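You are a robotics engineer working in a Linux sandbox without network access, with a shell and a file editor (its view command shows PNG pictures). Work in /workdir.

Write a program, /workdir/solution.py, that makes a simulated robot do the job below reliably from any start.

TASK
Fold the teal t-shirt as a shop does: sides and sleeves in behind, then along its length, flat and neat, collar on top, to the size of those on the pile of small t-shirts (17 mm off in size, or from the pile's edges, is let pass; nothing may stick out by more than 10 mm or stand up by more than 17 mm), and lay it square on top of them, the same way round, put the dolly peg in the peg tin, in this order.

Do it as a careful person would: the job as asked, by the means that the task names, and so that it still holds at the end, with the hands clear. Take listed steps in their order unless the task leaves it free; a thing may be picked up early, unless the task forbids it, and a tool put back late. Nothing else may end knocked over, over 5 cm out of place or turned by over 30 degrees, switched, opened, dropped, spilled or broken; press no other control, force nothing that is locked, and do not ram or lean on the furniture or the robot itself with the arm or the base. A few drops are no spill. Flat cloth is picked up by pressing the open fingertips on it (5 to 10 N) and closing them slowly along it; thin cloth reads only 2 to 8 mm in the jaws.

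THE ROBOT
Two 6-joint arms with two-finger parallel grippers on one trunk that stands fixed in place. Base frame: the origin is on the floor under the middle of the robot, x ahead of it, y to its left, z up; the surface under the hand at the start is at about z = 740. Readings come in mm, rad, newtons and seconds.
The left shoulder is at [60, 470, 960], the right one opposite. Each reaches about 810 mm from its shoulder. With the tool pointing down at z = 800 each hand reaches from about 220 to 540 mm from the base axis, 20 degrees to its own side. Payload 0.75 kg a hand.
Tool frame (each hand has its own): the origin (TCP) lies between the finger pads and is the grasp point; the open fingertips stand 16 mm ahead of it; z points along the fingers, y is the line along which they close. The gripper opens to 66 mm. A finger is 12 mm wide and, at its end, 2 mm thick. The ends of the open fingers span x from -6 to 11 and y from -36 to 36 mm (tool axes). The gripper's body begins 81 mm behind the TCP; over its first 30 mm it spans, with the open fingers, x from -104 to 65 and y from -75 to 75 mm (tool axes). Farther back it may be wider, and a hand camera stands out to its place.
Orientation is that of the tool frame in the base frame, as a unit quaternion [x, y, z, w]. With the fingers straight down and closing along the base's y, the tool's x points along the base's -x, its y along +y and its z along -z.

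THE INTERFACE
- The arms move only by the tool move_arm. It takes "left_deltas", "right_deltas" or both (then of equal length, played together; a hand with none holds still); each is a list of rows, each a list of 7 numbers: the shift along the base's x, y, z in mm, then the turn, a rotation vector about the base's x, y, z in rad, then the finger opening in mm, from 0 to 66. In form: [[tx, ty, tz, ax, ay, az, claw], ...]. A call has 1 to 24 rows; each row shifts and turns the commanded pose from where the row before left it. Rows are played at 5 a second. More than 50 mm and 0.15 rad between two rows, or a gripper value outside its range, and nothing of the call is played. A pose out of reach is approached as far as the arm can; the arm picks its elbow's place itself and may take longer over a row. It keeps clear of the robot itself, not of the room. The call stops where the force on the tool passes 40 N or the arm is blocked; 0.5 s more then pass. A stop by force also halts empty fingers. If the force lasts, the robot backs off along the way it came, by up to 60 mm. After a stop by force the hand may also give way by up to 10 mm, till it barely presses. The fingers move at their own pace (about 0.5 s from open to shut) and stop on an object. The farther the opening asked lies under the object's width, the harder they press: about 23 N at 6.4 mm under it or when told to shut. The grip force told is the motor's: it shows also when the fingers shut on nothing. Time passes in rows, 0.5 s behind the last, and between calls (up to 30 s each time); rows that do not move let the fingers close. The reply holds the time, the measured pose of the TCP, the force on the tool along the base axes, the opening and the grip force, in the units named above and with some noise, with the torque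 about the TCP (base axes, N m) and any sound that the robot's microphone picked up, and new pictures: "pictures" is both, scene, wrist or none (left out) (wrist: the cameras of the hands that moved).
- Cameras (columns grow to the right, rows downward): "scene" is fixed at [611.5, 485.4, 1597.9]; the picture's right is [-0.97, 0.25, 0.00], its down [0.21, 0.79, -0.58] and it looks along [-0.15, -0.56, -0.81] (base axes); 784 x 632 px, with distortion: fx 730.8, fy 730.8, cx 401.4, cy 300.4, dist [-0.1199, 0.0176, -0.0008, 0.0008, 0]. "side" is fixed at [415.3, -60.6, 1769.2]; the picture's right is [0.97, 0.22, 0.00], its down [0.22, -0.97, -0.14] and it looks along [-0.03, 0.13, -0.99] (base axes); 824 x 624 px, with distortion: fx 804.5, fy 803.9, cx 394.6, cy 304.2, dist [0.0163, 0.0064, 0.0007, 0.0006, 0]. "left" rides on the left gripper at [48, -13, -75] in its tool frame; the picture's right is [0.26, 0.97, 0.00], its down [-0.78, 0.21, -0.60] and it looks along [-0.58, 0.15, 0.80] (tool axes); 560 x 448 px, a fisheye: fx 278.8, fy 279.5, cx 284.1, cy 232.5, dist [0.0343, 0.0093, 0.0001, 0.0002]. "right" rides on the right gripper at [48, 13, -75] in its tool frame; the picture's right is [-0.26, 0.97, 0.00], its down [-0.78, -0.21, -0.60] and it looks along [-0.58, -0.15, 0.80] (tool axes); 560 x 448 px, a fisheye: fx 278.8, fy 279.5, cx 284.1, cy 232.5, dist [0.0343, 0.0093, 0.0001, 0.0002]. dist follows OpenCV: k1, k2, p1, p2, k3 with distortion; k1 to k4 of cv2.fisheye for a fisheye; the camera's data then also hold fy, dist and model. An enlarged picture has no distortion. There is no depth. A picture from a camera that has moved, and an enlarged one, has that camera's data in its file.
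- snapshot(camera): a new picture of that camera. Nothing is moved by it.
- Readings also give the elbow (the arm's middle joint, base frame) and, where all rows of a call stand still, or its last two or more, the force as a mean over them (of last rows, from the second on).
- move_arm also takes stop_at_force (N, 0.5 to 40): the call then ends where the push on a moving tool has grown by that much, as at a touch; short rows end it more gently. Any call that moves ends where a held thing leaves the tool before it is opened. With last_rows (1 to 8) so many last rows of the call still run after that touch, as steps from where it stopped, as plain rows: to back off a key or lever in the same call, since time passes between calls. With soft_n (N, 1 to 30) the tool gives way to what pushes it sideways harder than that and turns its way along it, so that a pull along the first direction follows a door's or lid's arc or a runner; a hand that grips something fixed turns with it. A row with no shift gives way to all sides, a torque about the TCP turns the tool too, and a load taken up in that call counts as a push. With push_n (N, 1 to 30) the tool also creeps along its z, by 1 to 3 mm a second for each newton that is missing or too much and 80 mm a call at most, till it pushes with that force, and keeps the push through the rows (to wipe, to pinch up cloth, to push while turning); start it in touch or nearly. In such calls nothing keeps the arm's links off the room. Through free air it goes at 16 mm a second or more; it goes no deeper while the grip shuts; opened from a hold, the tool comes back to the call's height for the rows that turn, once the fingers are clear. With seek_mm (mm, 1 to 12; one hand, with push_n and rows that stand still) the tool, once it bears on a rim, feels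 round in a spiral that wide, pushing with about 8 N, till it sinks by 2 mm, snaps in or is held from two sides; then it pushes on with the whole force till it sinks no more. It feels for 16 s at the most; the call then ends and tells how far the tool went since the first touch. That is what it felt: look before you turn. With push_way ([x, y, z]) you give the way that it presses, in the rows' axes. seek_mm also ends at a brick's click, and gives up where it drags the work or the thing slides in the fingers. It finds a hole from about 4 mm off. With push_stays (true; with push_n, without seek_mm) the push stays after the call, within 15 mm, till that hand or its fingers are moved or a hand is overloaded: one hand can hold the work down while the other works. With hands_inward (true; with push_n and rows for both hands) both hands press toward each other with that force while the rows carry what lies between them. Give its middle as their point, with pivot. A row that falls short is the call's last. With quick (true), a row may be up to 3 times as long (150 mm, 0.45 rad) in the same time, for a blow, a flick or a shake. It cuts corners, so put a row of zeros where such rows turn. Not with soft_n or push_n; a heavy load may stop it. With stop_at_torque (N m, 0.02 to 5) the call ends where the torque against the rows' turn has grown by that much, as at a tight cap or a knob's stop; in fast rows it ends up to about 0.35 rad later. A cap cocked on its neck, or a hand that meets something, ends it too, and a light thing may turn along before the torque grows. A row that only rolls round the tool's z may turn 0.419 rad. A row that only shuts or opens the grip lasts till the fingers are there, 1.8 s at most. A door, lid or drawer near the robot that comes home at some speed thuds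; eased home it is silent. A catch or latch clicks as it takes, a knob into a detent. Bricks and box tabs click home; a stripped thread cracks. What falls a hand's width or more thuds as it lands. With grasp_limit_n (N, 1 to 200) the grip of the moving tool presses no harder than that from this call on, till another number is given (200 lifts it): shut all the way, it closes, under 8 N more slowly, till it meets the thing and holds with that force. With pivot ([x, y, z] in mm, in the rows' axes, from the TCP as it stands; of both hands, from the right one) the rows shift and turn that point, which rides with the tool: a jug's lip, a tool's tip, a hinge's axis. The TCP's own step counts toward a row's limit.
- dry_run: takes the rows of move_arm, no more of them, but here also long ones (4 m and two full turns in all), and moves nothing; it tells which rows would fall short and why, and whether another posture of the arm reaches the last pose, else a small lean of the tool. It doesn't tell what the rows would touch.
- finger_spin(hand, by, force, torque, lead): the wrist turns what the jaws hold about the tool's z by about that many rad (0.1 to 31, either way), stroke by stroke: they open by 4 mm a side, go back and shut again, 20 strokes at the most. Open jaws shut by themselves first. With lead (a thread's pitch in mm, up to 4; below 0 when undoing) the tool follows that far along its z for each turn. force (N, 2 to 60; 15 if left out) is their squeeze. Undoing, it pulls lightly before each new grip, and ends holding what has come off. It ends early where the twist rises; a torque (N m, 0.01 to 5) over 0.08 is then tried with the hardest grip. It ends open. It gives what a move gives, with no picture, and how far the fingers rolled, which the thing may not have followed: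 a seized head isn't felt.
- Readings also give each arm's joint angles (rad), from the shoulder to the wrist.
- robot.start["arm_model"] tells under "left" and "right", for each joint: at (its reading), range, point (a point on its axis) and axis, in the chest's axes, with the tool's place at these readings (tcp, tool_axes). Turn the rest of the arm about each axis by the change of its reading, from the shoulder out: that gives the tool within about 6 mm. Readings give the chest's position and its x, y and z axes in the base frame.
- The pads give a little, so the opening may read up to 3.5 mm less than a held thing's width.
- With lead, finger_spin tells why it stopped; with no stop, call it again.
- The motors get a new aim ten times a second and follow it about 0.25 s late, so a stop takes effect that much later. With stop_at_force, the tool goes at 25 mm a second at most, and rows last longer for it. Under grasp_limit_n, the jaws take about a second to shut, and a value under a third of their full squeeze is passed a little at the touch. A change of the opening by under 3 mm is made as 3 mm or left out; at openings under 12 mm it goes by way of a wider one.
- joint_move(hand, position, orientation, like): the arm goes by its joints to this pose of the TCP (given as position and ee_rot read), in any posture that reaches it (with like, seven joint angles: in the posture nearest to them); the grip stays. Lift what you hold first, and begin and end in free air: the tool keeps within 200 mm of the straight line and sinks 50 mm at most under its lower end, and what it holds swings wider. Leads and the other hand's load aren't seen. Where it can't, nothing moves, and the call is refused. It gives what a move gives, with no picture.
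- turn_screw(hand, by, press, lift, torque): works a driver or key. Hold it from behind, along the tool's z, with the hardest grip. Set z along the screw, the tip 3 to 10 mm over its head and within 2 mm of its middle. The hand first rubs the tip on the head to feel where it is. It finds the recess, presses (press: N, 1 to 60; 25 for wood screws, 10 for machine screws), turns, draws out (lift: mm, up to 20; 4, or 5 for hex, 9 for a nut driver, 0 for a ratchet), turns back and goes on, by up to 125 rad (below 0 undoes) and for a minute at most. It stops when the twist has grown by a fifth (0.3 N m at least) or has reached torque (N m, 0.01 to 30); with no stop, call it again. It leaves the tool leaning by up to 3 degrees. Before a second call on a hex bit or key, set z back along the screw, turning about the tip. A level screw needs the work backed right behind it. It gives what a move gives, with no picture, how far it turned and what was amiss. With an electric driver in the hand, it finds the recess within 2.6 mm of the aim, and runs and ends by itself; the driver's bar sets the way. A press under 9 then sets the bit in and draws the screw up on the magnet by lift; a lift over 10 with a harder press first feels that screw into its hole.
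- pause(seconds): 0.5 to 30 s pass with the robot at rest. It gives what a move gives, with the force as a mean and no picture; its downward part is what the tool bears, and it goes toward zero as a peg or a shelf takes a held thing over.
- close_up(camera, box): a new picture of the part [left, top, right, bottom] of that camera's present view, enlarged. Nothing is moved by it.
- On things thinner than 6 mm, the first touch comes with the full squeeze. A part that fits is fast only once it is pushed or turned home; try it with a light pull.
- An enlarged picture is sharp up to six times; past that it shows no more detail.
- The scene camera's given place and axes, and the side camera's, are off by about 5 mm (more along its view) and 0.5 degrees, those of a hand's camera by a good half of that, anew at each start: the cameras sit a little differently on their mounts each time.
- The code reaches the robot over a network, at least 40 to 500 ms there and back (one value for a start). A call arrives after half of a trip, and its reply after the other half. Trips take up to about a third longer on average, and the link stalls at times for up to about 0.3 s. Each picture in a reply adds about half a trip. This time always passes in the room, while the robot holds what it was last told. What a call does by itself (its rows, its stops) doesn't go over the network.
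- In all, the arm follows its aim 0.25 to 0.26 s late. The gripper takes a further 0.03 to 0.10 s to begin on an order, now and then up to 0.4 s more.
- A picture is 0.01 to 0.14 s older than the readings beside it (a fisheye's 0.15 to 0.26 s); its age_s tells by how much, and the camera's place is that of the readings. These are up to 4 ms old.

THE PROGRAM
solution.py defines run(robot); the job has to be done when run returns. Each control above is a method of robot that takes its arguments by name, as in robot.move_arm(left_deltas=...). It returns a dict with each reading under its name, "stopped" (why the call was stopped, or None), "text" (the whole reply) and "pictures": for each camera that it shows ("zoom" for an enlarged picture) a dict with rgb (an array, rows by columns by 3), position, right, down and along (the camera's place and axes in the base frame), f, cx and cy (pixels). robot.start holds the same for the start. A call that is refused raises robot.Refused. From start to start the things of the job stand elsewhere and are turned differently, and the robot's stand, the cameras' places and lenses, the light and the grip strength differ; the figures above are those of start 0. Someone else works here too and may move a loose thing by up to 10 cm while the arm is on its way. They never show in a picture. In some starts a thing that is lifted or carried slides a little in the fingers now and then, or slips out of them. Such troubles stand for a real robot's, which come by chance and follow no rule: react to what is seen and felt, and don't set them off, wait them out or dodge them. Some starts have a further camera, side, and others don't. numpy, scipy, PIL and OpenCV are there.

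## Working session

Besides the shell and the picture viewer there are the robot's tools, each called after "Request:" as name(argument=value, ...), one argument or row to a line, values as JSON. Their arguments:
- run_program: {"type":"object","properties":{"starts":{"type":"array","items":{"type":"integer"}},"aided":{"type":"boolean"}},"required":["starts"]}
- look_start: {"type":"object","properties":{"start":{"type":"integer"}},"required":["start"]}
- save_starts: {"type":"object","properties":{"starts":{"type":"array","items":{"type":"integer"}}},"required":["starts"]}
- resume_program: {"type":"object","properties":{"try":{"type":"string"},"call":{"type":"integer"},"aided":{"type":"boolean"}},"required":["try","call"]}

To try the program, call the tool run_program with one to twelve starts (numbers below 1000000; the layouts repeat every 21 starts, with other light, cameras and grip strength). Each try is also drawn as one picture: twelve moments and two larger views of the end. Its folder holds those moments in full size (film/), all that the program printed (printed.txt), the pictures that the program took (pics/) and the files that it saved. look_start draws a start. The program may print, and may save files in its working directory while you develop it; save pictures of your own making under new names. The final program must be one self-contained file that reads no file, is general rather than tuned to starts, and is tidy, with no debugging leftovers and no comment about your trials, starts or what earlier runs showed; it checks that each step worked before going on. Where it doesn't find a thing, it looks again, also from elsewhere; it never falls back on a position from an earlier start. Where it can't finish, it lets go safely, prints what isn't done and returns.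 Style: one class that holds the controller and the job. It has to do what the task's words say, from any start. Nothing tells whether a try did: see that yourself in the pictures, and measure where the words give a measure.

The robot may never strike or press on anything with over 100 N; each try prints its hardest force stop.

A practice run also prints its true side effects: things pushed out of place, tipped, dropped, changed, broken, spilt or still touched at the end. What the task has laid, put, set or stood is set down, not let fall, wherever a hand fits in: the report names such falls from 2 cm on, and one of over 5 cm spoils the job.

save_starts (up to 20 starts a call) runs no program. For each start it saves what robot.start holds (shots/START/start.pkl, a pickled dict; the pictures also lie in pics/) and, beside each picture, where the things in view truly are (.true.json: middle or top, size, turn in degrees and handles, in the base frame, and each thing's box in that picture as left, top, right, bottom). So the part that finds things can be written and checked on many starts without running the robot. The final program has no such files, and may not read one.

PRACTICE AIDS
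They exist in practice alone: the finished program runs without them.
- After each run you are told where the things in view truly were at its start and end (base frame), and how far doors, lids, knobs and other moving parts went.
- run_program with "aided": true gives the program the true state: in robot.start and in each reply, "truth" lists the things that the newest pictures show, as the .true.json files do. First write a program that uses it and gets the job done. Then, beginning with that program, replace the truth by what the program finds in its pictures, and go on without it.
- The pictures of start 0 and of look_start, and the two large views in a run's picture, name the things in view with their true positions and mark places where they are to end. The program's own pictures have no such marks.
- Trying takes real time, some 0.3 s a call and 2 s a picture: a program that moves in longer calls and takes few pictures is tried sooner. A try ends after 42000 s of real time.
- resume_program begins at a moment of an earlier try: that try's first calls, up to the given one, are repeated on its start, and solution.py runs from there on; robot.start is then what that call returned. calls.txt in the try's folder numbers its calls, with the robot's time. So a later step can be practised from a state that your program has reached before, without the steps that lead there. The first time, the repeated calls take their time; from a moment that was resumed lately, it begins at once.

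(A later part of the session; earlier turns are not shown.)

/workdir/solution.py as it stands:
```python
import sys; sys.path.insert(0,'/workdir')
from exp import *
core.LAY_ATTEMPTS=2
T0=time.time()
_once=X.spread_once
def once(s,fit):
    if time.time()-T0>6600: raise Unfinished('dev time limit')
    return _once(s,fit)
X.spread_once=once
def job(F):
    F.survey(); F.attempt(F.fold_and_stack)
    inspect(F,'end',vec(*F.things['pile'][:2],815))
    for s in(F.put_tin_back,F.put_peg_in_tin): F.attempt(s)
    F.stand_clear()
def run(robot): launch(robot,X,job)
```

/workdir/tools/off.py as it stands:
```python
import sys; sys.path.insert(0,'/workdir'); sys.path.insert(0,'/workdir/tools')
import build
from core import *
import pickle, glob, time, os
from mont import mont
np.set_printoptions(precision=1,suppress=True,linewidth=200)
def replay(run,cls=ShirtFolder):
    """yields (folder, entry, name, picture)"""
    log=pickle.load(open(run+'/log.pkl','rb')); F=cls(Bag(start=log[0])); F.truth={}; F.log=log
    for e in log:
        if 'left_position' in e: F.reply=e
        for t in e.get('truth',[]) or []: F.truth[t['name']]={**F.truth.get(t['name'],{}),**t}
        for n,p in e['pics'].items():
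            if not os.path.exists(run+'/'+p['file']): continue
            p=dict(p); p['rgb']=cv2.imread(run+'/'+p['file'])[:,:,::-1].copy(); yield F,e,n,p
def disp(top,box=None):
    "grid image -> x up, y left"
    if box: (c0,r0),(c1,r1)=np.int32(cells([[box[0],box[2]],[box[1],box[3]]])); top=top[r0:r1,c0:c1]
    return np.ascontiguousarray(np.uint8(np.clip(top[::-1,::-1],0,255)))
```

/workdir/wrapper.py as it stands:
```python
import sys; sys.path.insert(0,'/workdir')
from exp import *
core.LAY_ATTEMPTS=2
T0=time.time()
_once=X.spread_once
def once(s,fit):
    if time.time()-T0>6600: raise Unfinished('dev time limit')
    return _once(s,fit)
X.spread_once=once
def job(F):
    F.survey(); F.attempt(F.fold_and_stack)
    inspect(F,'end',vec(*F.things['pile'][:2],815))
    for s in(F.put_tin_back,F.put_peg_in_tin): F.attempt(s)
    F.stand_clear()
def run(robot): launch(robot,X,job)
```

View /workdir/a.png

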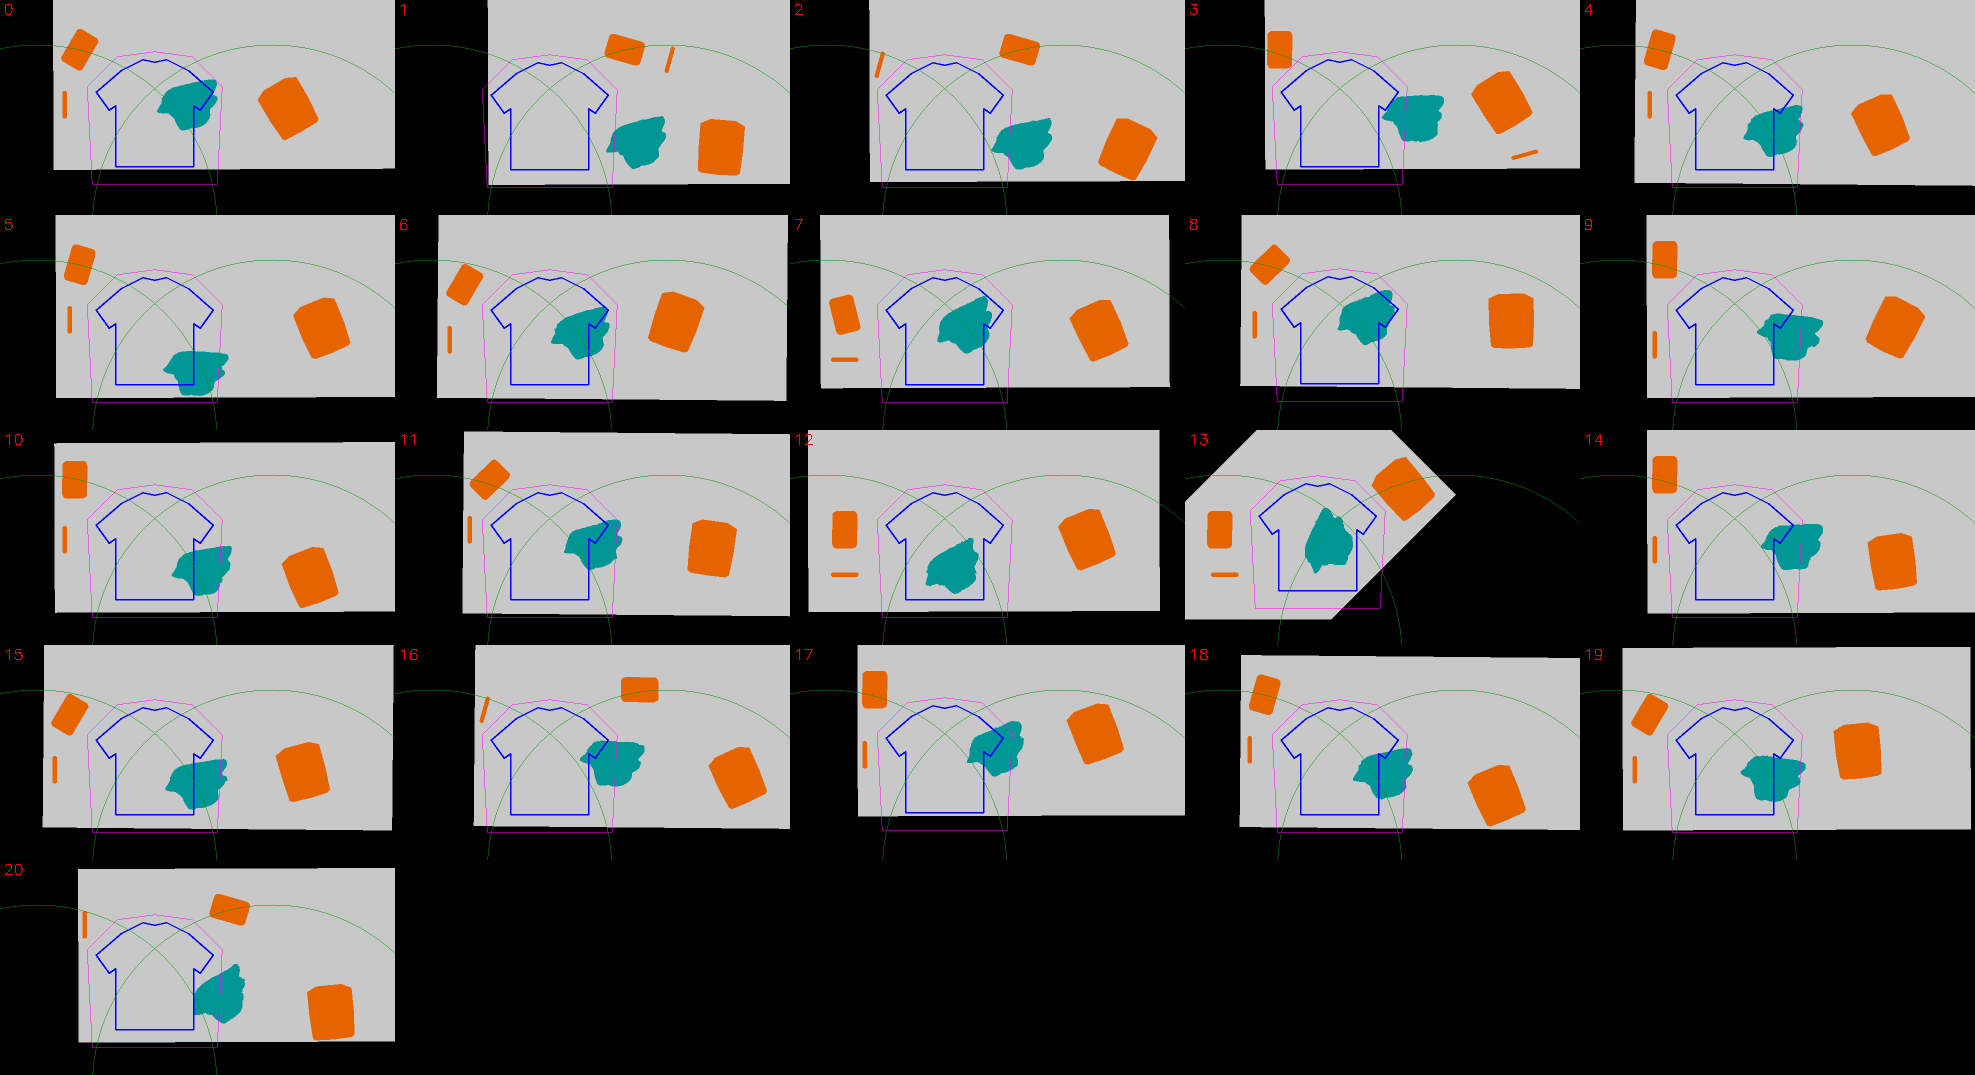

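```bash
cd /workdir; cp wrapper.py solution.py; timeout 560 python tools/dry.py 2>&1 | cut -c1-230; grep -c '!!' /tmp/fk/out.txt; grep Traceback -A10 /tmp/fk/out.txt | head -30
```

```text
0 12s lay@51 lay@83 side@104 side@120 hem@154 slide@169 stack slant 0.0 [-0.2 -0.2 -0.4 -0.9 -1.2 -1.2 -1.2] -1.25@208 end 369
JOINT left [512.2  80.4 896. ] [-0.7 -0.3  0.2 -0.1  1.7 -1.9] [-0.7 -0.2  0.  -0.   1.8 -1.9]
1 15s drag@51 lay@83 lay@114 side@136 side@152 hem@176 slide@192 stack slant 0.0 [-0.2 -0.2 -0.4 -0.9 -1.2 -1.2 -1.2] -1.25@233 end 405
JOINT left [512.5  80.2 895.5] [-0.7 -0.3  0.2 -0.1  1.7 -1.9] [-0.7 -0.2  0.  -0.1  1.8 -1.9]
2 16s drag@48 lay@80 lay@111 side@133 side@149 hem@173 slide@189 stack slant 0.0 [-0.2 -0.2 -0.4 -0.9 -1.2 -1.2 -1.2] -1.25@231 end 405
3 25s drag@51 lay@83 lay@115 side@136 side@152 hem@186 slide@201 stack slant 0.0 [-0.3 -0.4 -0.4 -0.9 -1.2 -1.2 -1.2] -1.25@240 end 423
JOINT left [512.2  80.3 896.4] [-0.7 -0.3  0.2 -0.1  1.7 -1.9] [-0.7 -0.2  0.  -0.1  1.8 -1.9]
4 14s lay@64 lay@95 side@117 side@132 hem@157 slide@173 stack slant 0.0 [-0.2 -0.2 -0.4 -0.9 -1.2 -1.2 -1.2] -1.25@213 end 381
JOINT left [512.3  80.3 896.3] [-0.7 -0.3  0.2 -0.1  1.7 -1.9] [-0.7 -0.2  0.  -0.   1.8 -1.9]
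5 13s lay@53 lay@84 side@106 side@121 hem@146 slide@162 stack slant 0.0 [-0.2 -0.3 -0.4 -0.9 -1.2 -1.2 -1.2] -1.25@203 end 369
JOINT left [512.1  80.4 896.3] [-0.7 -0.3  0.2 -0.1  1.7 -1.9] [-0.7 -0.2  0.  -0.   1.8 -2. ]
6 12s lay@49 lay@81 side@102 side@118 hem@142 slide@158 stack slant 0.2 [-0.2 -0.2 -0.4 -0.9 -1.2 -1.1 -1.1] -1.01@198 end 361
JOINT left [512.2  80.5 896.3] [-0.7 -0.3  0.2 -0.1  1.7 -1.9] [-0.7 -0.2  0.  -0.1  1.8 -2. ]
7 12s lay@58 lay@89 side@110 side@126 hem@150 slide@167 stack slant 0.0 [-0.2 -0.2 -0.4 -0.9 -1.2 -1.2 -1.2] -1.25@207 end 377
8 13s lay@50 lay@82 side@103 side@119 hem@153 slide@168 stack slant 0.0 [-0.2 -0.3 -0.4 -0.9 -1.2 -1.2 -1.2] -1.25@208 end 373
JOINT left [512.3  80.5 896.1] [-0.7 -0.3  0.2 -0.1  1.7 -1.9] [-0.7 -0.2  0.  -0.1  1.8 -1.9]
9 29s drag@43 lay@77 lay@108 side@130 side@145 hem@170 slide@186 stack slant 0.0 [-0.2 -0.2 -0.4 -0.9 -1.2 -0.9 -1. ] -0.89@227 end 394
JOINT left [512.3  80.4 896. ] [-0.7 -0.3  0.2 -0.1  1.7 -1.9] [-0.7 -0.2  0.  -0.1  1.8 -1.9]
10 11s lay@56 lay@87 side@108 side@124 hem@148 slide@165 stack slant 0.0 [-0.2 -0.2 -0.4 -0.9 -1.2 -1.2 -1.2] -1.25@206 end 373
JOINT left [512.5  80.2 895.7] [-0.7 -0.3  0.2 -0.1  1.7 -1.9] [-0.7 -0.2  0.  -0.   1.8 -1.9]
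11 23s lay@55 lay@87 side@108 side@124 hem@148 slide@164 stack slant 0.0 [-0.2 -0.2 -0.4 -0.9 -1.2 -1.2 -1.2] -1.25@206 end 371
JOINT left [512.2  80.4 895.7] [-0.7 -0.3  0.2 -0.1  1.7 -1.9] [-0.7 -0.2  0.  -0.1  1.8 -2. ]
12 11s lay@52 lay@84 side@105 side@121 hem@145 slide@162 stack slant 0.0 [-0.2 -0.2 -0.4 -0.9 -1.2 -1.2 -1.2] -1.25@202 end 366
JOINT right [412.3 -34.  908. ] [ 0.8 -1.   1.6  1.   0.2  0.5] [ 0.8 -1.   1.7  2.1  0.2 -0.7]
13 16s drag@59 lay@82 lay@113 side@142 side@158 hem@193 slide@208 stack slant 0.5 [-0.9 -1.  -0.9 -0.9 -1.2 -1.1 -1.1] -1.07@246 end 344
JOINT left [512.2  80.6 896.4] [-0.7 -0.3  0.2 -0.1  1.7 -1.9] [-0.7 -0.2  0.  -0.1  1.8 -1.9]
14 22s drag@51 lay@83 lay@115 side@136 side@152 hem@176 slide@192 stack slant 0.0 [-0.2 -0.2 -0.4 -0.9 -1.2 -1.2 -1.2] -1.25@233 end 399
JOINT left [512.1  80.2 896.2] [-0.7 -0.3  0.2 -0.1  1.7 -1.9] [-0.7 -0.2  0.  -0.1  1.8 -1.9]
15 13s lay@56 lay@88 side@109 side@125 hem@149 slide@165 stack slant 0.0 [-0.2 -0.2 -0.4 -0.9 -1.2 -1.2 -1.2] -1.25@206 end 374
JOINT left [512.4  80.4 895.9] [-0.7 -0.3  0.2 -0.1  1.7 -1.9] [-0.7 -0.2  0.  -0.   1.8 -1.9]
16 22s drag@53 lay@84 lay@116 side@137 side@153 hem@177 slide@193 stack slant 0.0 [-0.2 -0.2 -0.4 -0.9 -1.2 -1.2 -1.2] -1.25@235 end 406
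17 14s drag@45 lay@75 lay@107 side@128 side@144 hem@178 slide@193 stack slant 0.0 [-0.4 -0.6 -0.5 -0.9 -1.2 -1.2 -1.2] -1.25@232 end 399
JOINT left [512.4  80.2 896. ] [-0.7 -0.3  0.2 -0.1  1.7 -1.9] [-0.7 -0.2  0.  -0.1  1.8 -1.9]
18 14s lay@60 lay@91 side@113 side@128 hem@153 slide@169 stack slant 0.0 [-0.2 -0.2 -0.4 -0.9 -1.2 -1.2 -1.2] -1.25@210 end 392
JOINT left [512.1  80.5 896.2] [-0.7 -0.3  0.2 -0.1  1.7 -1.9] [-0.7 -0.2  0.  -0.1  1.8 -1.9]
JOINT left [573.8 180.6 889.5] [-0.5 -0.3  0.2 -0.   1.6  1. ] [-0.5 -0.2  0.  -0.   1.8  1. ]
19 11s lay@56 lay@87 side@108 side@124 hem@148 slide@164 stack slant 0.0 [-0.2 -0.2 -0.4 -0.9 -1.2 -1.2 -1.2] -1.25@205 end 370
JOINT left [512.5  80.  895.3] [-0.7 -0.3  0.2 -0.1  1.7 -1.9] [-0.7 -0.2  0.  -0.1  1.8 -1.9]
20 14s lay@54 lay@86 side@107 side@123 hem@147 slide@163 stack slant 0.0 [-0.2 -0.2 -0.4 -0.9 -1.2 -1.2 -1.2] -1.25@206 end 395
0
```

```bash
cd /workdir; cat tools/fake.py; grep -n -A70 'LAYOUT 4' /tmp/fk/out.txt | cut -c1-170 | sed -n 1,110p
```

```text
"""dry test of a job against a fake robot that follows its commands and replays pictures"""
from off import *
import dev,os
class Fake:
    class Refused(Exception): pass
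    def __init__(s,start): 
        s.start=start; s.state={k:v for k,v in start.items() if k!='pictures'}; s.t=0
        s.cmd={h:[vec(*start[h+'_position']),Rotation.from_quat(start[h+'_ee_rot']).as_matrix()] for h in HANDS}
    def move_arm(s,**kw):
        for h in HANDS:
            R=kw.get(h+'_deltas')
            if R is None: continue
            assert 1<=len(R)<=24
            for r in R:
                assert norm(r[:3])<=50 and norm(r[3:6])<=.15 and 0<=r[6]<=66,r
                q0=arm_joints(h,*s.cmd[h])
                s.cmd[h]=[s.cmd[h][0]+r[:3],Rotation.from_rotvec(r[3:6]).as_matrix()@s.cmd[h][1]]
                q=arm_joints(h,*s.cmd[h])
                if abs(q-q0).max()>.8 or abs(q[5])>3.03 or abs(q[3])>3.0 or q[1]>-.15 or q[4]>2.19 or q[2]<.1: dev.say('JOINT',h,s.cmd[h][0],q0,q); print('JOINT',h,s.cmd[h][0],q0,q)
            q=arm_joints(h,*s.cmd[h]); p,A=arm_chain(h,q-joint_lag(h,q,np.zeros(6)))[:2]
            under=max(745-p[2]-16*A[2,2],0); p=p+vec(0,0,under)
            s.state.update({h+'_position':list(p),h+'_ee_rot':list(Rotation.from_matrix(A).as_quat()),h+'_finger_gap':max(R[-1][6],3),h+'_wrist_force':[0,0,3+under*1.2]}); n=len(R)
        s.t+=n*.2+.5; s.state.update(time_s=round(s.t,1),stopped=None,text='')
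        return dict(s.state)
    def close_up(s,camera,box): return {'pictures':{'zoom':s.start['pictures'][camera]}}
    def snapshot(s,camera): return {'pictures':{camera:s.start['pictures'][camera]}}
611:LAYOUT 4
612-#1 move/<genexpr> t=2.5 real=0 l:[387. 179. 963.] t0.1 e=[-1.  3. -6.] Fz=3 g=66.0 r:[ 296. -471. 1072.] t0.0 e=[-4. -1. -8.] Fz=3 g=66.0
613-#2 move/<genexpr> t=6.6 real=0 l:[457. 136. 794.] t0.5 e=[ -3.   2. -21.] Fz=3 g=36.0
614-#3 move/<genexpr> t=7.9 real=0 l:[457. 136. 759.] t0.5 e=[ -2.   1. -11.] Fz=3 g=3
615-#4 move/<genexpr> t=12.4 real=0 l:[738. 358. 773.] t0.5 e=[ -0.   1. -11.] Fz=3 g=3
616-#5 move/<genexpr> t=13.3 real=0 l:[739. 358. 758.] t0.5 e=[ -0.   1. -12.] Fz=3 g=3
617-#6 move/<genexpr> t=14.8 real=0 l:[746. 357. 859.] t0.5 e=[ 7.  0. 24.] Fz=3 g=16.0
618-#7 move/<genexpr> t=16.3 real=0 l:[661. 320. 960.] t0.5 e=[-2. -3. 13.] Fz=3 g=66.0
619-#8 move/<genexpr> t=19.4 real=0 l:[233.  97. 963.] t0.1 e=[ 2. -3. -6.] Fz=3 g=66.0
620-#9 move/<genexpr> t=22.3 real=0 l:[241.  84. 780.] t0.4 e=[ 0.  5. -9.] Fz=3 g=36.0
621-#10 move/<genexpr> t=23.6 real=0 l:[241.  83. 745.] t0.4 e=[1. 3. 1.] Fz=12 g=3
622-#11 move/<genexpr> t=27.7 real=0 l:[542. 340. 753.] t0.4 e=[ 2.  0. -5.] Fz=3 g=3
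623-#12 move/<genexpr> t=28.6 real=0 l:[542. 340. 745.] t0.4 e=[2. 0. 1.] Fz=11 g=3
624-#13 move/<genexpr> t=29.9 real=0 l:[547. 339. 824.] t0.4 e=[ 7. -1. 15.] Fz=3 g=25.0
625-#14 move/<genexpr> t=31.8 real=0 l:[521. 345. 964.] t0.1 e=[ 4. -1. -4.] Fz=3 g=66.0
626-#15 move/<genexpr> t=36.1 real=0 l:[ 463.  210. 1157.] t0.4 e=[ 3. -5. -3.] Fz=3 g=66.0 r:[ 466. -210. 1152.] t0.4 e=[ 6.  5. -8.] Fz=3 g=66.0
627-FIT [ 542.  -340.4] 120.5 0.233 [ 68.1 -90.8] [331.1 100.6] size [263.  191.5] sleeve 0.0
628-LAYBY [array([405.9, -36.2]), array([ 529.7, -268.6])] True
629-#16 move/<genexpr> t=41.4 real=0 l:[409. -53. 783.] t0.4 e=[ -5.   3. -15.] Fz=3 g=36.0 r:[ 519. -261.  786.] t0.1 e=[ -3.  -6. -12.] Fz=3 g=36.0
630-#17 move/<genexpr> t=42.9 real=0 l:[411. -54. 745.] t0.4 e=[-4.  2.  5.] Fz=22 g=50.0 r:[ 518. -260.  745.] t0.1 e=[-3. -5.  5.] Fz=18 g=50.0
631-#18 move/<genexpr> t=43.6 real=0 l:[411. -54. 745.] t0.4 e=[-4.  2.  5.] Fz=22 g=3 r:[ 518. -260.  745.] t0.1 e=[-3. -5.  5.] Fz=18 g=3
632-#19 move/<genexpr> t=46.7 real=0 l:[ 429.   45. 1069.] t0.8 e=[  -7.  -51. -115.] Fz=3 g=3 r:[ 464. -147. 1074.] t1.2 e=[  27.  -51. -110.] Fz=3 g=3
633-#20 move/<genexpr> t=49.8 real=0 l:[ 434.   99. 1205.] t0.8 e=[-2.  3. 21.] Fz=3 g=3 r:[ 436.  -98. 1198.] t1.2 e=[-1. -2. 14.] Fz=3 g=3
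634-#21 move/<genexpr> t=55.1 real=0 l:[ 374.  151. 1060.] t0.8 e=[-271.   -1.  271.] Fz=3 g=3 r:[ 374. -151. 1058.] t0.9 e=[-271.    1.  269.] Fz=3 g=3
635-#22 move/<genexpr> t=60.4 real=0 l:[642. 156. 776.] t0.8 e=[ -3.   4. -13.] Fz=3 g=3 r:[ 644. -157.  775.] t0.9 e=[ -1.  -5. -14.] Fz=3 g=3
636-#23 move/<genexpr> t=61.7 real=0 l:[665. 148. 745.] t0.9 e=[-7. -0. -7.] Fz=12 g=3 r:[ 669. -153.  745.] t0.9 e=[-3. -5. -7.] Fz=13 g=3
637-#24 move/<genexpr> t=63.6 real=0 l:[697. 144. 821.] t0.9 e=[ 0. -4. 19.] Fz=3 g=26.0 r:[ 701. -150.  820.] t0.9 e=[ 4. -2. 18.] Fz=3 g=26.0
638-#25 move/<genexpr> t=68.1 real=0 l:[ 457.  216. 1178.] t0.4 e=[-3.  1. 18.] Fz=3 g=66.0 r:[ 457. -214. 1178.] t0.4 e=[-3.  1. 18.] Fz=3 g=66.0
639-FIT [349.2   9.9] 20.1 0.969 [   0.4 -227.1] [428.4 225.9] size [428. 453.] sleeve 6468.0
640-LAYBY [array([299.6, 150.6]), array([ 403.5, -130.5])] False
641-#26 move/<genexpr> t=72.8 real=0 l:[382. 175. 999.] t0.1 e=[ 71.  33. 211.] Fz=3 g=36.0 r:[ 437. -163.  995.] t0.1 e=[ 25. -44. 207.] Fz=3 g=36.0
642-#27 move/<genexpr> t=77.3 real=0 l:[308. 144. 782.] t0.1 e=[-3.  2. -6.] Fz=3 g=36.0 r:[ 410. -122.  776.] t0.1 e=[ -2.  -3. -12.] Fz=3 g=36.0
643-#28 move/<genexpr> t=78.6 real=0 l:[308. 144. 745.] t0.1 e=[-3.  2.  5.] Fz=15 g=36.0 r:[ 410. -122.  745.] t0.1 e=[-2. -3.  5.] Fz=20 g=36.0
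644-#29 move/<genexpr> t=79.3 real=0 l:[308. 144. 745.] t0.1 e=[-3.  2.  5.] Fz=15 g=3 r:[ 410. -122.  745.] t0.1 e=[-2. -3.  5.] Fz=20 g=3
645-#30 move/<genexpr> t=82.4 real=0 l:[446. 133. 986.] t1.3 e=[-120.    3. -199.] Fz=3 g=3 r:[ 491. -119. 1003.] t1.2 e=[ -75.   10. -182.] Fz=3 g=3
646-#31 move/<genexpr> t=85.5 real=0 l:[ 576.  129. 1181.] t1.3 e=[10. -1. -4.] Fz=3 g=3 r:[ 567. -133. 1206.] t1.2 e=[ 1. -3. 21.] Fz=3 g=3
647-#32 move/<genexpr> t=89.0 real=0 l:[ 607.  150. 1052.] t0.2 e=[282.  -2. 262.] Fz=3 g=3 r:[ 609. -151. 1050.] t0.1 e=[284.   1. 260.] Fz=3 g=3
648-#33 move/<genexpr> t=92.3 real=0 l:[327. 149. 800.] t0.2 e=[ 2. -3. 10.] Fz=3 g=3 r:[ 325. -151.  791.] t0.1 e=[0. 1. 1.] Fz=3 g=3
649-#34 move/<genexpr> t=93.6 real=0 l:[296. 151. 748.] t0.1 e=[-2.  3. -5.] Fz=3 g=3 r:[ 296. -151.  747.] t0.1 e=[-2. -3. -6.] Fz=3 g=3
650-#35 move/<genexpr> t=95.3 real=0 l:[277. 142. 816.] t0.1 e=[ 4. -6. 13.] Fz=3 g=26.0 r:[ 277. -142.  815.] t0.1 e=[ 4.  6. 12.] Fz=3 g=26.0
651-#36 move/<genexpr> t=100.2 real=0 l:[ 370.  181. 1030.] t0.4 e=[ -90.  -34. -130.] Fz=3 g=66.0 r:[ 371. -181. 1029.] t0.4 e=[ -89.   34. -131.] Fz=3 g=66.0
652-#37 move/<genexpr> t=104.9 real=0 l:[ 467.  214. 1158.] t0.4 e=[ 7. -1. -2.] Fz=3 g=66.0 r:[ 467. -213. 1158.] t0.4 e=[ 7.  2. -2.] Fz=3 g=66.0
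653-FIT [283.    4.5] 1.4 0.968 [  -0.1 -226.4] [427.9 224.7] size [427.9 451.2] sleeve 6392.0
654-#38 move/<genexpr> t=109.6 real=0 l:[569. 220. 777.] t0.1 e=[ -3.   4. -12.] Fz=3 g=36.0 r:[296. 140. 774.] t0.5 e=[ -2.  -4. -15.] Fz=3 g=36.0
655-#39 move/<genexpr> t=110.9 real=0 l:[568. 221. 745.] t0.1 e=[-3.  4.  4.] Fz=20 g=36.0 r:[297. 144. 745.] t0.5 e=[-1.  0.  4.] Fz=16 g=36.0
656-#40 move/<genexpr> t=111.6 real=0 l:[568. 221. 745.] t0.1 e=[-3.  4.  4.] Fz=20 g=3 r:[297. 144. 745.] t0.5 e=[-1.  0.  4.] Fz=16 g=3
657-#41 move/<genexpr> t=114.7 real=0 l:[573.  32. 776.] t0.6 e=[-1. -4. -7.] Fz=3 g=3 r:[304.  91. 793.] t0.6 e=[ 4.  3. 18.] Fz=3 g=3
658-#42 move/<genexpr> t=116.6 real=0 l:[576.   1. 856.] t0.8 e=[ 2. -5. 23.] Fz=3 g=40.0 r:[307.  64. 848.] t0.6 e=[ 6.  5. 22.] Fz=3 g=40.0
659-#43 move/<genexpr> t=120.9 real=0 l:[ 459.  216. 1179.] t0.4 e=[-1.  1. 19.] Fz=3 g=66.0 r:[ 466. -213. 1161.] t0.4 e=[6. 2. 1.] Fz=3 g=66.0
660-FIT [283.    4.3] 1.5 0.996 [  -1.  -232.7] [428.   92.5] size [429.  325.2]
661-   SIDES [91.7 91.1] in old frame [91.6 91.6]
662-#44 move/<genexpr> t=125.4 real=0 l:[ 302. -136.  773.] t0.5 e=[ -2.   3. -16.] Fz=3 g=36.0 r:[ 580. -207.  779.] t0.1 e=[ -3.  -4. -10.] Fz=3 g=36.0
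663-#45 move/<genexpr> t=126.7 real=0 l:[ 304. -142.  745.] t0.5 e=[-0. -2.  4.] Fz=16 g=36.0 r:[ 579. -207.  745.] t0.1 e=[-3. -4.  4.] Fz=18 g=36.0
664-#46 move/<genexpr> t=127.4 real=0 l:[ 304. -142.  745.] t0.5 e=[-0. -2.  4.] Fz=16 g=3 r:[ 579. -207.  745.] t0.1 e=[-3. -4.  4.] Fz=18 g=3
665-#47 move/<genexpr> t=130.5 real=0 l:[305. -49. 797.] t0.7 e=[ 2. -4. 16.] Fz=3 g=3 r:[571.  12. 778.] t0.8 e=[ -5.  -1. -13.] Fz=3 g=3
666-#48 move/<genexpr> t=132.4 real=0 l:[308. -21. 851.] t0.6 e=[ 6. -6. 20.] Fz=3 g=40.0 r:[574.  46. 862.] t0.9 e=[-0.  3. 21.] Fz=3 g=40.0
667-#49 move/<genexpr> t=136.7 real=0 l:[ 466.  212. 1160.] t0.4 e=[ 6. -3. -0.] Fz=3 g=66.0 r:[ 459. -216. 1181.] t0.4 e=[-1. -1. 21.] Fz=3 g=66.0
668-FIT [282.7   4.7] 1.5 0.999 [ -1.3 -92.1] [428.2  92.1] size [429.6 184.2]
669-   SIDES [91.3 90.8] [-90.7 -91.3] in old frame [91.7 91.1] [-90.4 -91. ]
670-SQ [282.7   5.6] 1.3 [ -1.5 -92.4] [428.3  92. ] size [429.8 184.5] width 182.1
671-#50 move/<genexpr> t=141.6 real=0 l:[ 371.  141. 1002.] t0.2 e=[ 79.  60. 205.] Fz=3 g=36.0 r:[ 375. -136. 1001.] t0.5 e=[ 77. -65. 204.] Fz=3 g=36.0
672-#51 move/<genexpr> t=146.3 real=0 l:[288.  82. 792.] t0.2 e=[-4.  1. -5.] Fz=3 g=36.0 r:[294. -72. 791.] t0.5 e=[-4. -1. -6.] Fz=3 g=36.0
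673-#52 move/<genexpr> t=147.8 real=0 l:[288.  83. 745.] t0.2 e=[-4.  2.  4.] Fz=13 g=44.0 r:[297. -69. 745.] t0.5 e=[-1.  2.  4.] Fz=11 g=44.0
674-#53 move/<genexpr> t=148.5 real=0 l:[288.  83. 745.] t0.2 e=[-4.  2.  4.] Fz=13 g=3 r:[297. -69. 745.] t0.5 e=[-1.  2.  4.] Fz=11 g=3
675-#54 move/<genexpr> t=151.8 real=0 l:[467.  79. 897.] t0.9 e=[-162.   -8.  104.] Fz=3 g=3 r:[469. -56. 913.] t0.9 e=[-157.   -2.  120.] Fz=3 g=3
676-#55 move/<genexpr> t=154.9 real=0 l:[624.  85. 779.] t0.9 e=[ -5.  -1. -14.] Fz=3 g=3 r:[624. -53. 781.] t0.9 e=[ -2.   2. -12.] Fz=3 g=3
677-#56 move/<genexpr> t=156.6 real=0 l:[659.  83. 862.] t1.0 e=[-0. -5. 19.] Fz=3 g=40.0 r:[657. -49. 862.] t1.0 e=[ 0.  5. 19.] Fz=3 g=40.0
678-#57 move/<genexpr> t=160.9 real=0 l:[ 458.  214. 1179.] t0.4 e=[-2. -1. 19.] Fz=3 g=66.0 r:[ 458. -214. 1178.] t0.4 e=[-2.  1. 18.] Fz=3 g=66.0
679-FIT [601.6  12.8] 1.2 0.945 [-111.8  -93. ] [111.2  92.2] size [223.  185.2]
680-#58 move/<genexpr> t=164.2 real=0 l:[489. 136. 991.] t-0.1 e=[-20.  52. 190.] Fz=3 g=36.0 r:[ 492. -124.  984.] t0.8 e=[-23. -65. 183.] Fz=3 g=36.0
681-JOINT left [512.2  80.3 896.4] [-0.7 -0.3  0.2 -0.1  1.7 -1.9] [-0.7 -0.2  0.  -0.1  1.8 -1.9]
```

```bash
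cd /workdir; grep -h -B1 '!!' runs/045_*/out.txt | cut -c1-260 | grep -v '^--' | grep -B1 'out of reach' | grep -v '^--' | head -60
```

```text
#35 bring/carry t=73.1 real=4 l:[585. 232. 784.] t0.7 e=[-103. -100.   -0.] Fz=5 g=2.4
    !! ["left hand out of reach, approached as far as the arm can: row 11 (row 11: the arm can't take that pose from this posture; short by 5.0 mm and 0.087 rad)"]
#36 carry/let_go t=74.1 real=1 l:[584. 232. 781.] t0.7 e=[-1. -0. 11.] Fz=5 g=2.4
    !! ["left hand out of reach, approached as far as the arm can: row 1 (row 1: the arm can't take that pose from this posture; short by 17.0 mm and 0.07 rad)"]
#125 fold_side/pinch t=258.1 real=10 l:[ 278. -117.  746.] t0.4 e=[ 1. -1. 11.] Fz=5 g=36.0 r:[ 542. -186.  745.] t0.1 e=[ 2. -1.  6.] Fz=9 g=35.4
    !! ["left hand out of reach, approached as far as the arm can: row 1 (row 1: the arm would meet the robot's body; short by 7.0 mm and 0.0 rad)"]
#126 fold_side/pinch t=259.7 real=17 l:[ 278. -119.  746.] t0.4 e=[ 0. -2. -0.] Fz=6 g=3.3 r:[ 544. -184.  746.] t0.1 e=[2. 2. 0.] Fz=4 g=2.1
    !! ["left hand out of reach, approached as far as the arm can: row 1 (row 1: the arm would meet the robot's body; short by 11.0 mm and 0.14 rad)"]
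#171 look_from/travel t=365.0 real=2 r:[ 375. -428. 1068.] t0.5 e=[-113. -392.   37.] Fz=4 g=66.0
    !! ['right hand out of reach, approached as far as the arm can: row 8 (row 8: joint 6 at its end (1 is at the shoulder); short by 13.0 mm and 0.14 rad)']
#427 look_from/travel t=966.7 real=1 r:[ 364. -461. 1075.] t0.5 e=[-119. -445.   44.] Fz=5 g=65.4
    !! ['right hand out of reach, approached as far as the arm can: row 8 (row 8: joint 6 at its end (1 is at the shoulder); short by 11.0 mm and 0.122 rad)']
#228 look_from/travel t=471.6 real=2 r:[ 490. -505.  940.] t0.8 e=[ -14. -193.    1.] Fz=-2 g=66.0
    !! ["right hand out of reach, approached as far as the arm can: row 14 (row 14: the arm can't take that pose from this posture; short by 10.0 mm and 0.122 rad)"]
#81 lay/lead t=157.3 real=23 l:[ 355.  170. 1180.] t0.9 e=[-278.   -6.  391.] Fz=5 g=2.2 r:[ 357. -175. 1178.] t0.8 e=[-276.    1.  389.] Fz=-9 g=3.1
    !! ['right hand out of reach, approached as far as the arm can: row 8 (row 8: joint 5 at its end (1 is at the shoulder); short by 5.0 mm and 0.122 rad)']
#82 lay/lead t=158.3 real=10 l:[ 348.  173. 1185.] t0.9 e=[-285.   -3.  396.] Fz=5 g=2.2 r:[ 355. -174. 1179.] t0.8 e=[-278.    2.  390.] Fz=-8 g=3.2
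    !! ['right hand out of reach, approached as far as the arm can: row 1 (row 1: joint 5 at its end (1 is at the shoulder); short by 5.0 mm and 0.122 rad)']
#83 lay/lead t=159.3 real=8 l:[ 341.  176. 1188.] t0.9 e=[-292.   -0.  399.] Fz=4 g=2.2 r:[ 354. -173. 1178.] t0.8 e=[-279.    3.  389.] Fz=-0 g=3.2
    !! ['right hand out of reach, approached as far as the arm can: row 1 (row 1: joint 5 at its end (1 is at the shoulder); short by 7.0 mm and 0.14 rad)']
#280 look_from/travel t=583.4 real=1 r:[ 376. -473. 1071.] t0.5 e=[-106. -452.   39.] Fz=6 g=65.7
    !! ['right hand out of reach, approached as far as the arm can: row 7 (row 7: joint 6 at its end (1 is at the shoulder); short by 4.0 mm and 0.035 rad)']
#218 look_from/travel t=466.0 real=1 r:[ 489. -508.  948.] t0.8 e=[ -17. -169.    9.] Fz=0 g=65.3
    !! ["right hand out of reach, approached as far as the arm can: row 2 (row 2: the arm can't take that pose from this posture; short by 4.0 mm and 0.105 rad)"]
#179 look_from/travel t=353.8 real=1 r:[ 385. -477. 1076.] t0.5 e=[-104. -467.   44.] Fz=5 g=66.0
    !! ['right hand out of reach, approached as far as the arm can: row 6 (row 6: joint 6 at its end (1 is at the shoulder); short by 13.0 mm and 0.017 rad)']
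#136 fold_side/pinch t=262.0 real=5 l:[544. 192. 745.] t0.1 e=[1. 1. 7.] Fz=12 g=35.8 r:[290. 163. 747.] t0.5 e=[-3.  2.  7.] Fz=4 g=35.8
    !! ["right hand out of reach, approached as far as the arm can: row 4 (row 4: the arm would meet the robot's body; short by 4.0 mm and 0.0 rad)"]
#138 fold_side/pinch t=263.6 real=7 r:[293. 168. 747.] t0.6 e=[ 3.  5. 16.] Fz=4 g=35.8
    !! ["right hand out of reach, approached as far as the arm can: row 1 (row 1: the arm would meet the robot's body; short by 35.0 mm and 0.035 rad)"]
#196 look_from/travel t=382.8 real=1 r:[ 405. -434. 1061.] t0.5 e=[ -81. -409.   30.] Fz=4 g=65.5
    !! ['right hand out of reach, approached as far as the arm can: row 9 (row 9: joint 6 at its end (1 is at the shoulder); short by 10.0 mm and 0.105 rad)']
#471 look_from/travel t=1169.5 real=1 r:[ 516. -620.  949.] t0.8 e=[ -54. -165.   10.] Fz=-0 g=65.5
    !! ["right hand out of reach, approached as far as the arm can: row 2 (row 2: the arm can't take that pose from this posture; short by 4.0 mm and 0.122 rad)"]
#211 look_from/travel t=458.9 real=2 r:[ 487. -505.  939.] t0.8 e=[ -14. -187.   -0.] Fz=-1 g=66.0
    !! ["right hand out of reach, approached as far as the arm can: row 13 (row 13: the arm can't take that pose from this posture; short by 17.0 mm and 0.087 rad)"]
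#232 look_from/travel t=495.2 real=2 r:[ 460. -633.  939.] t0.8 e=[ -72. -180.   -1.] Fz=-2 g=65.9
    !! ["right hand out of reach, approached as far as the arm can: row 14 (row 14: the arm can't take that pose from this posture; short by 12.0 mm and 0.122 rad)"]
#257 look_from/travel t=485.3 real=1 r:[ 383. -447. 1073.] t0.5 e=[-103. -423.   42.] Fz=4 g=66.0
    !! ['right hand out of reach, approached as far as the arm can: row 6 (row 6: joint 6 at its end (1 is at the shoulder); short by 10.0 mm and 0.122 rad)']
#507 look_from/travel t=1044.2 real=1 r:[ 380. -448. 1074.] t0.5 e=[-105. -427.   43.] Fz=5 g=65.6
    !! ['right hand out of reach, approached as far as the arm can: row 6 (row 6: joint 6 at its end (1 is at the shoulder); short by 13.0 mm and 0.14 rad)']
#166 fold_over/lead t=361.6 real=96 l:[301. 183. 788.] t0.2 e=[  9. -15.  13.] Fz=-3 g=3.0 r:[588.  64. 796.] t0.9 e=[11. -4.  2.] Fz=-4 g=3.7
    !! ["right hand out of reach, approached as far as the arm can: row 15 (row 15: the arm can't take that pose from this posture; short by 18.0 mm and 0.087 rad)"]
#181 fold_over/release t=397.6 real=43 l:[616. 167. 784.] t0.6 e=[-10.  -0. -54.] Fz=3 g=40.0 r:[552.  80. 780.] t0.9 e=[-17.   0. -66.] Fz=-1 g=40.3
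    !! ["right hand out of reach, approached as far as the arm can: row 6 (row 6: the arm can't take that pose from this posture; short by 19.0 mm and 0.105 rad)"]
#224 scoop/travel t=484.2 real=2 r:[398.   1. 870.] t0.9 e=[-2. -0. 71.] Fz=-5 g=62.2
    !! ["right hand out of reach, approached as far as the arm can: row 13 (row 13: the arm can't take that pose from this posture; short by 18.0 mm and 0.122 rad)"]
#226 scoop/travel t=491.4 real=3 r:[387. -37. 886.] t0.9 e=[-13. -38.  88.] Fz=4 g=62.2
    !! ['right hand out of reach, approached as far as the arm can: row 16 (row 16: joint 6 at its end (1 is at the shoulder); short by 8.0 mm and 0.017 rad)']
#249 lay/lead t=538.7 real=45 l:[668. 225. 787.] t0.7 e=[-13.  -6.   2.] Fz=2 g=6.3 r:[666. -52. 805.] t0.9 e=[-15.   3.  12.] Fz=8 g=3.3
    !! ["right hand out of reach, approached as far as the arm can: row 12 (row 12: the arm can't take that pose from this posture; short by 10.0 mm and 0.087 rad)"]
#250 lay/lead t=539.9 real=17 l:[672. 227. 781.] t0.7 e=[-9. -4. -4.] Fz=-1 g=6.3 r:[672. -53. 792.] t0.9 e=[-9.  2. -1.] Fz=6 g=3.3
    !! ["right hand out of reach, approached as far as the arm can: row 1 (row 1: the arm can't take that pose from this posture; short by 7.0 mm and 0.035 rad)"]
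#253 lay/release t=547.0 real=35 l:[666. 253. 741.] t0.8 e=[-22.   9. -57.] Fz=3 g=26.3 r:[654. -50. 757.] t0.8 e=[-14.  27. -49.] Fz=0 g=26.3
    !! ["right hand out of reach, approached as far as the arm can: row 1 (row 1: the arm can't take that pose from this posture; short by 0.0 mm and 0.07 rad)"]
#281 lay/release t=610.8 real=31 l:[679. 278. 742.] t0.7 e=[-27.   1. -56.] Fz=2 g=25.5 r:[674. -87. 762.] t0.9 e=[-10.  20. -44.] Fz=2 g=25.9
    !! ["right hand out of reach, approached as far as the arm can: row 1 (row 1: the arm can't take that pose from this posture; short by 0.0 mm and 0.052 rad)"]
#181 look_from/travel t=383.2 real=2 r:[ 458. -352. 1056.] t0.5 e=[ -31. -327.   25.] Fz=4 g=65.8
    !! ['right hand out of reach, approached as far as the arm can: row 13 (row 13: joint 6 at its end (1 is at the shoulder); short by 10.0 mm and 0.122 rad)']
```

```bash
cd /workdir; head -c 1500 runs/045_start150/calls.txt; cp -r src src_old46; cp core.py solution.py; python -m pyflakes solution.py 2>&1 | head
```

```text
1 3.2 s move_arm
2 3.7 s snapshot
3 4.5 s snapshot
4 9.1 s move_arm
5 9.5 s snapshot
6 10.2 s snapshot
7 13.5 s move_arm
8 13.9 s snapshot
9 14.7 s snapshot
10 18.9 s move_arm
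11 22.7 s move_arm
12 23.2 s snapshot
13 23.9 s snapshot
14 28.5 s move_arm
15 32.1 s move_arm
16 32.6 s snapshot
17 35.6 s move_arm
18 36.1 s snapshot
19 39.3 s move_arm
20 39.8 s snapshot
21 44.5 s move_arm
22 45.0 s snapshot
23 48.3 s move_arm
24 48.8 s snapshot
25 51.2 s move_arm
26 51.6 s snapshot
27 56.8 s move_arm
28 57.2 s snapshot
29 60.2 s move_arm
30 60.7 s snapshot
31 71.2 s move_arm
32 71.6 s snapshot
33 74.7 s move_arm
34 76.9 s move_arm
35 80.5 s move_arm
36 81.9 s move_arm
37 84.0 s move_arm
38 86.0 s move_arm
39 86.5 s snapshot
40 92.5 s move_arm
41 92.9 s snapshot
42 95.9 s move_arm
43 98.3 s move_arm
44 100.5 s move_arm
45 103.2 s move_arm
46 103.8 s snapshot
47 106.4 s move_arm
48 106.9 s snapshot
49 109.8 s move_arm
50 110.2 s snapshot
51 113.2 s move_arm
52 115.6 s move_arm
53 118.8 s move_arm
54 120.2 s move_arm
55 123.0 s move_arm
56 127.0 s move_arm
57 127.5 s snapshot
58 131.6 s move_arm
59 132.0 s snapshot
60 136.2 s move_arm
61 136.7 s snapshot
62 141.8 s move_arm
63 144.2 s move_arm
64 147.4 s move_arm
65 148.8 s move_arm
66 150.8 s move_arm
67 153.3 s move_arm
68 153.8 s snapshot
69 158.8 s move_arm
70 159.3 s snapshot
71 160.0 s snapshot
72 160.7 s snapshot
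73 161.4 s snapshot
74 167.5 s move_arm
75 172.3 s move_arm
76 172.7 s snapshot
77 174.9 s move_arm
78 176.1 s move_a
python3.13: No module named pyflakes
```

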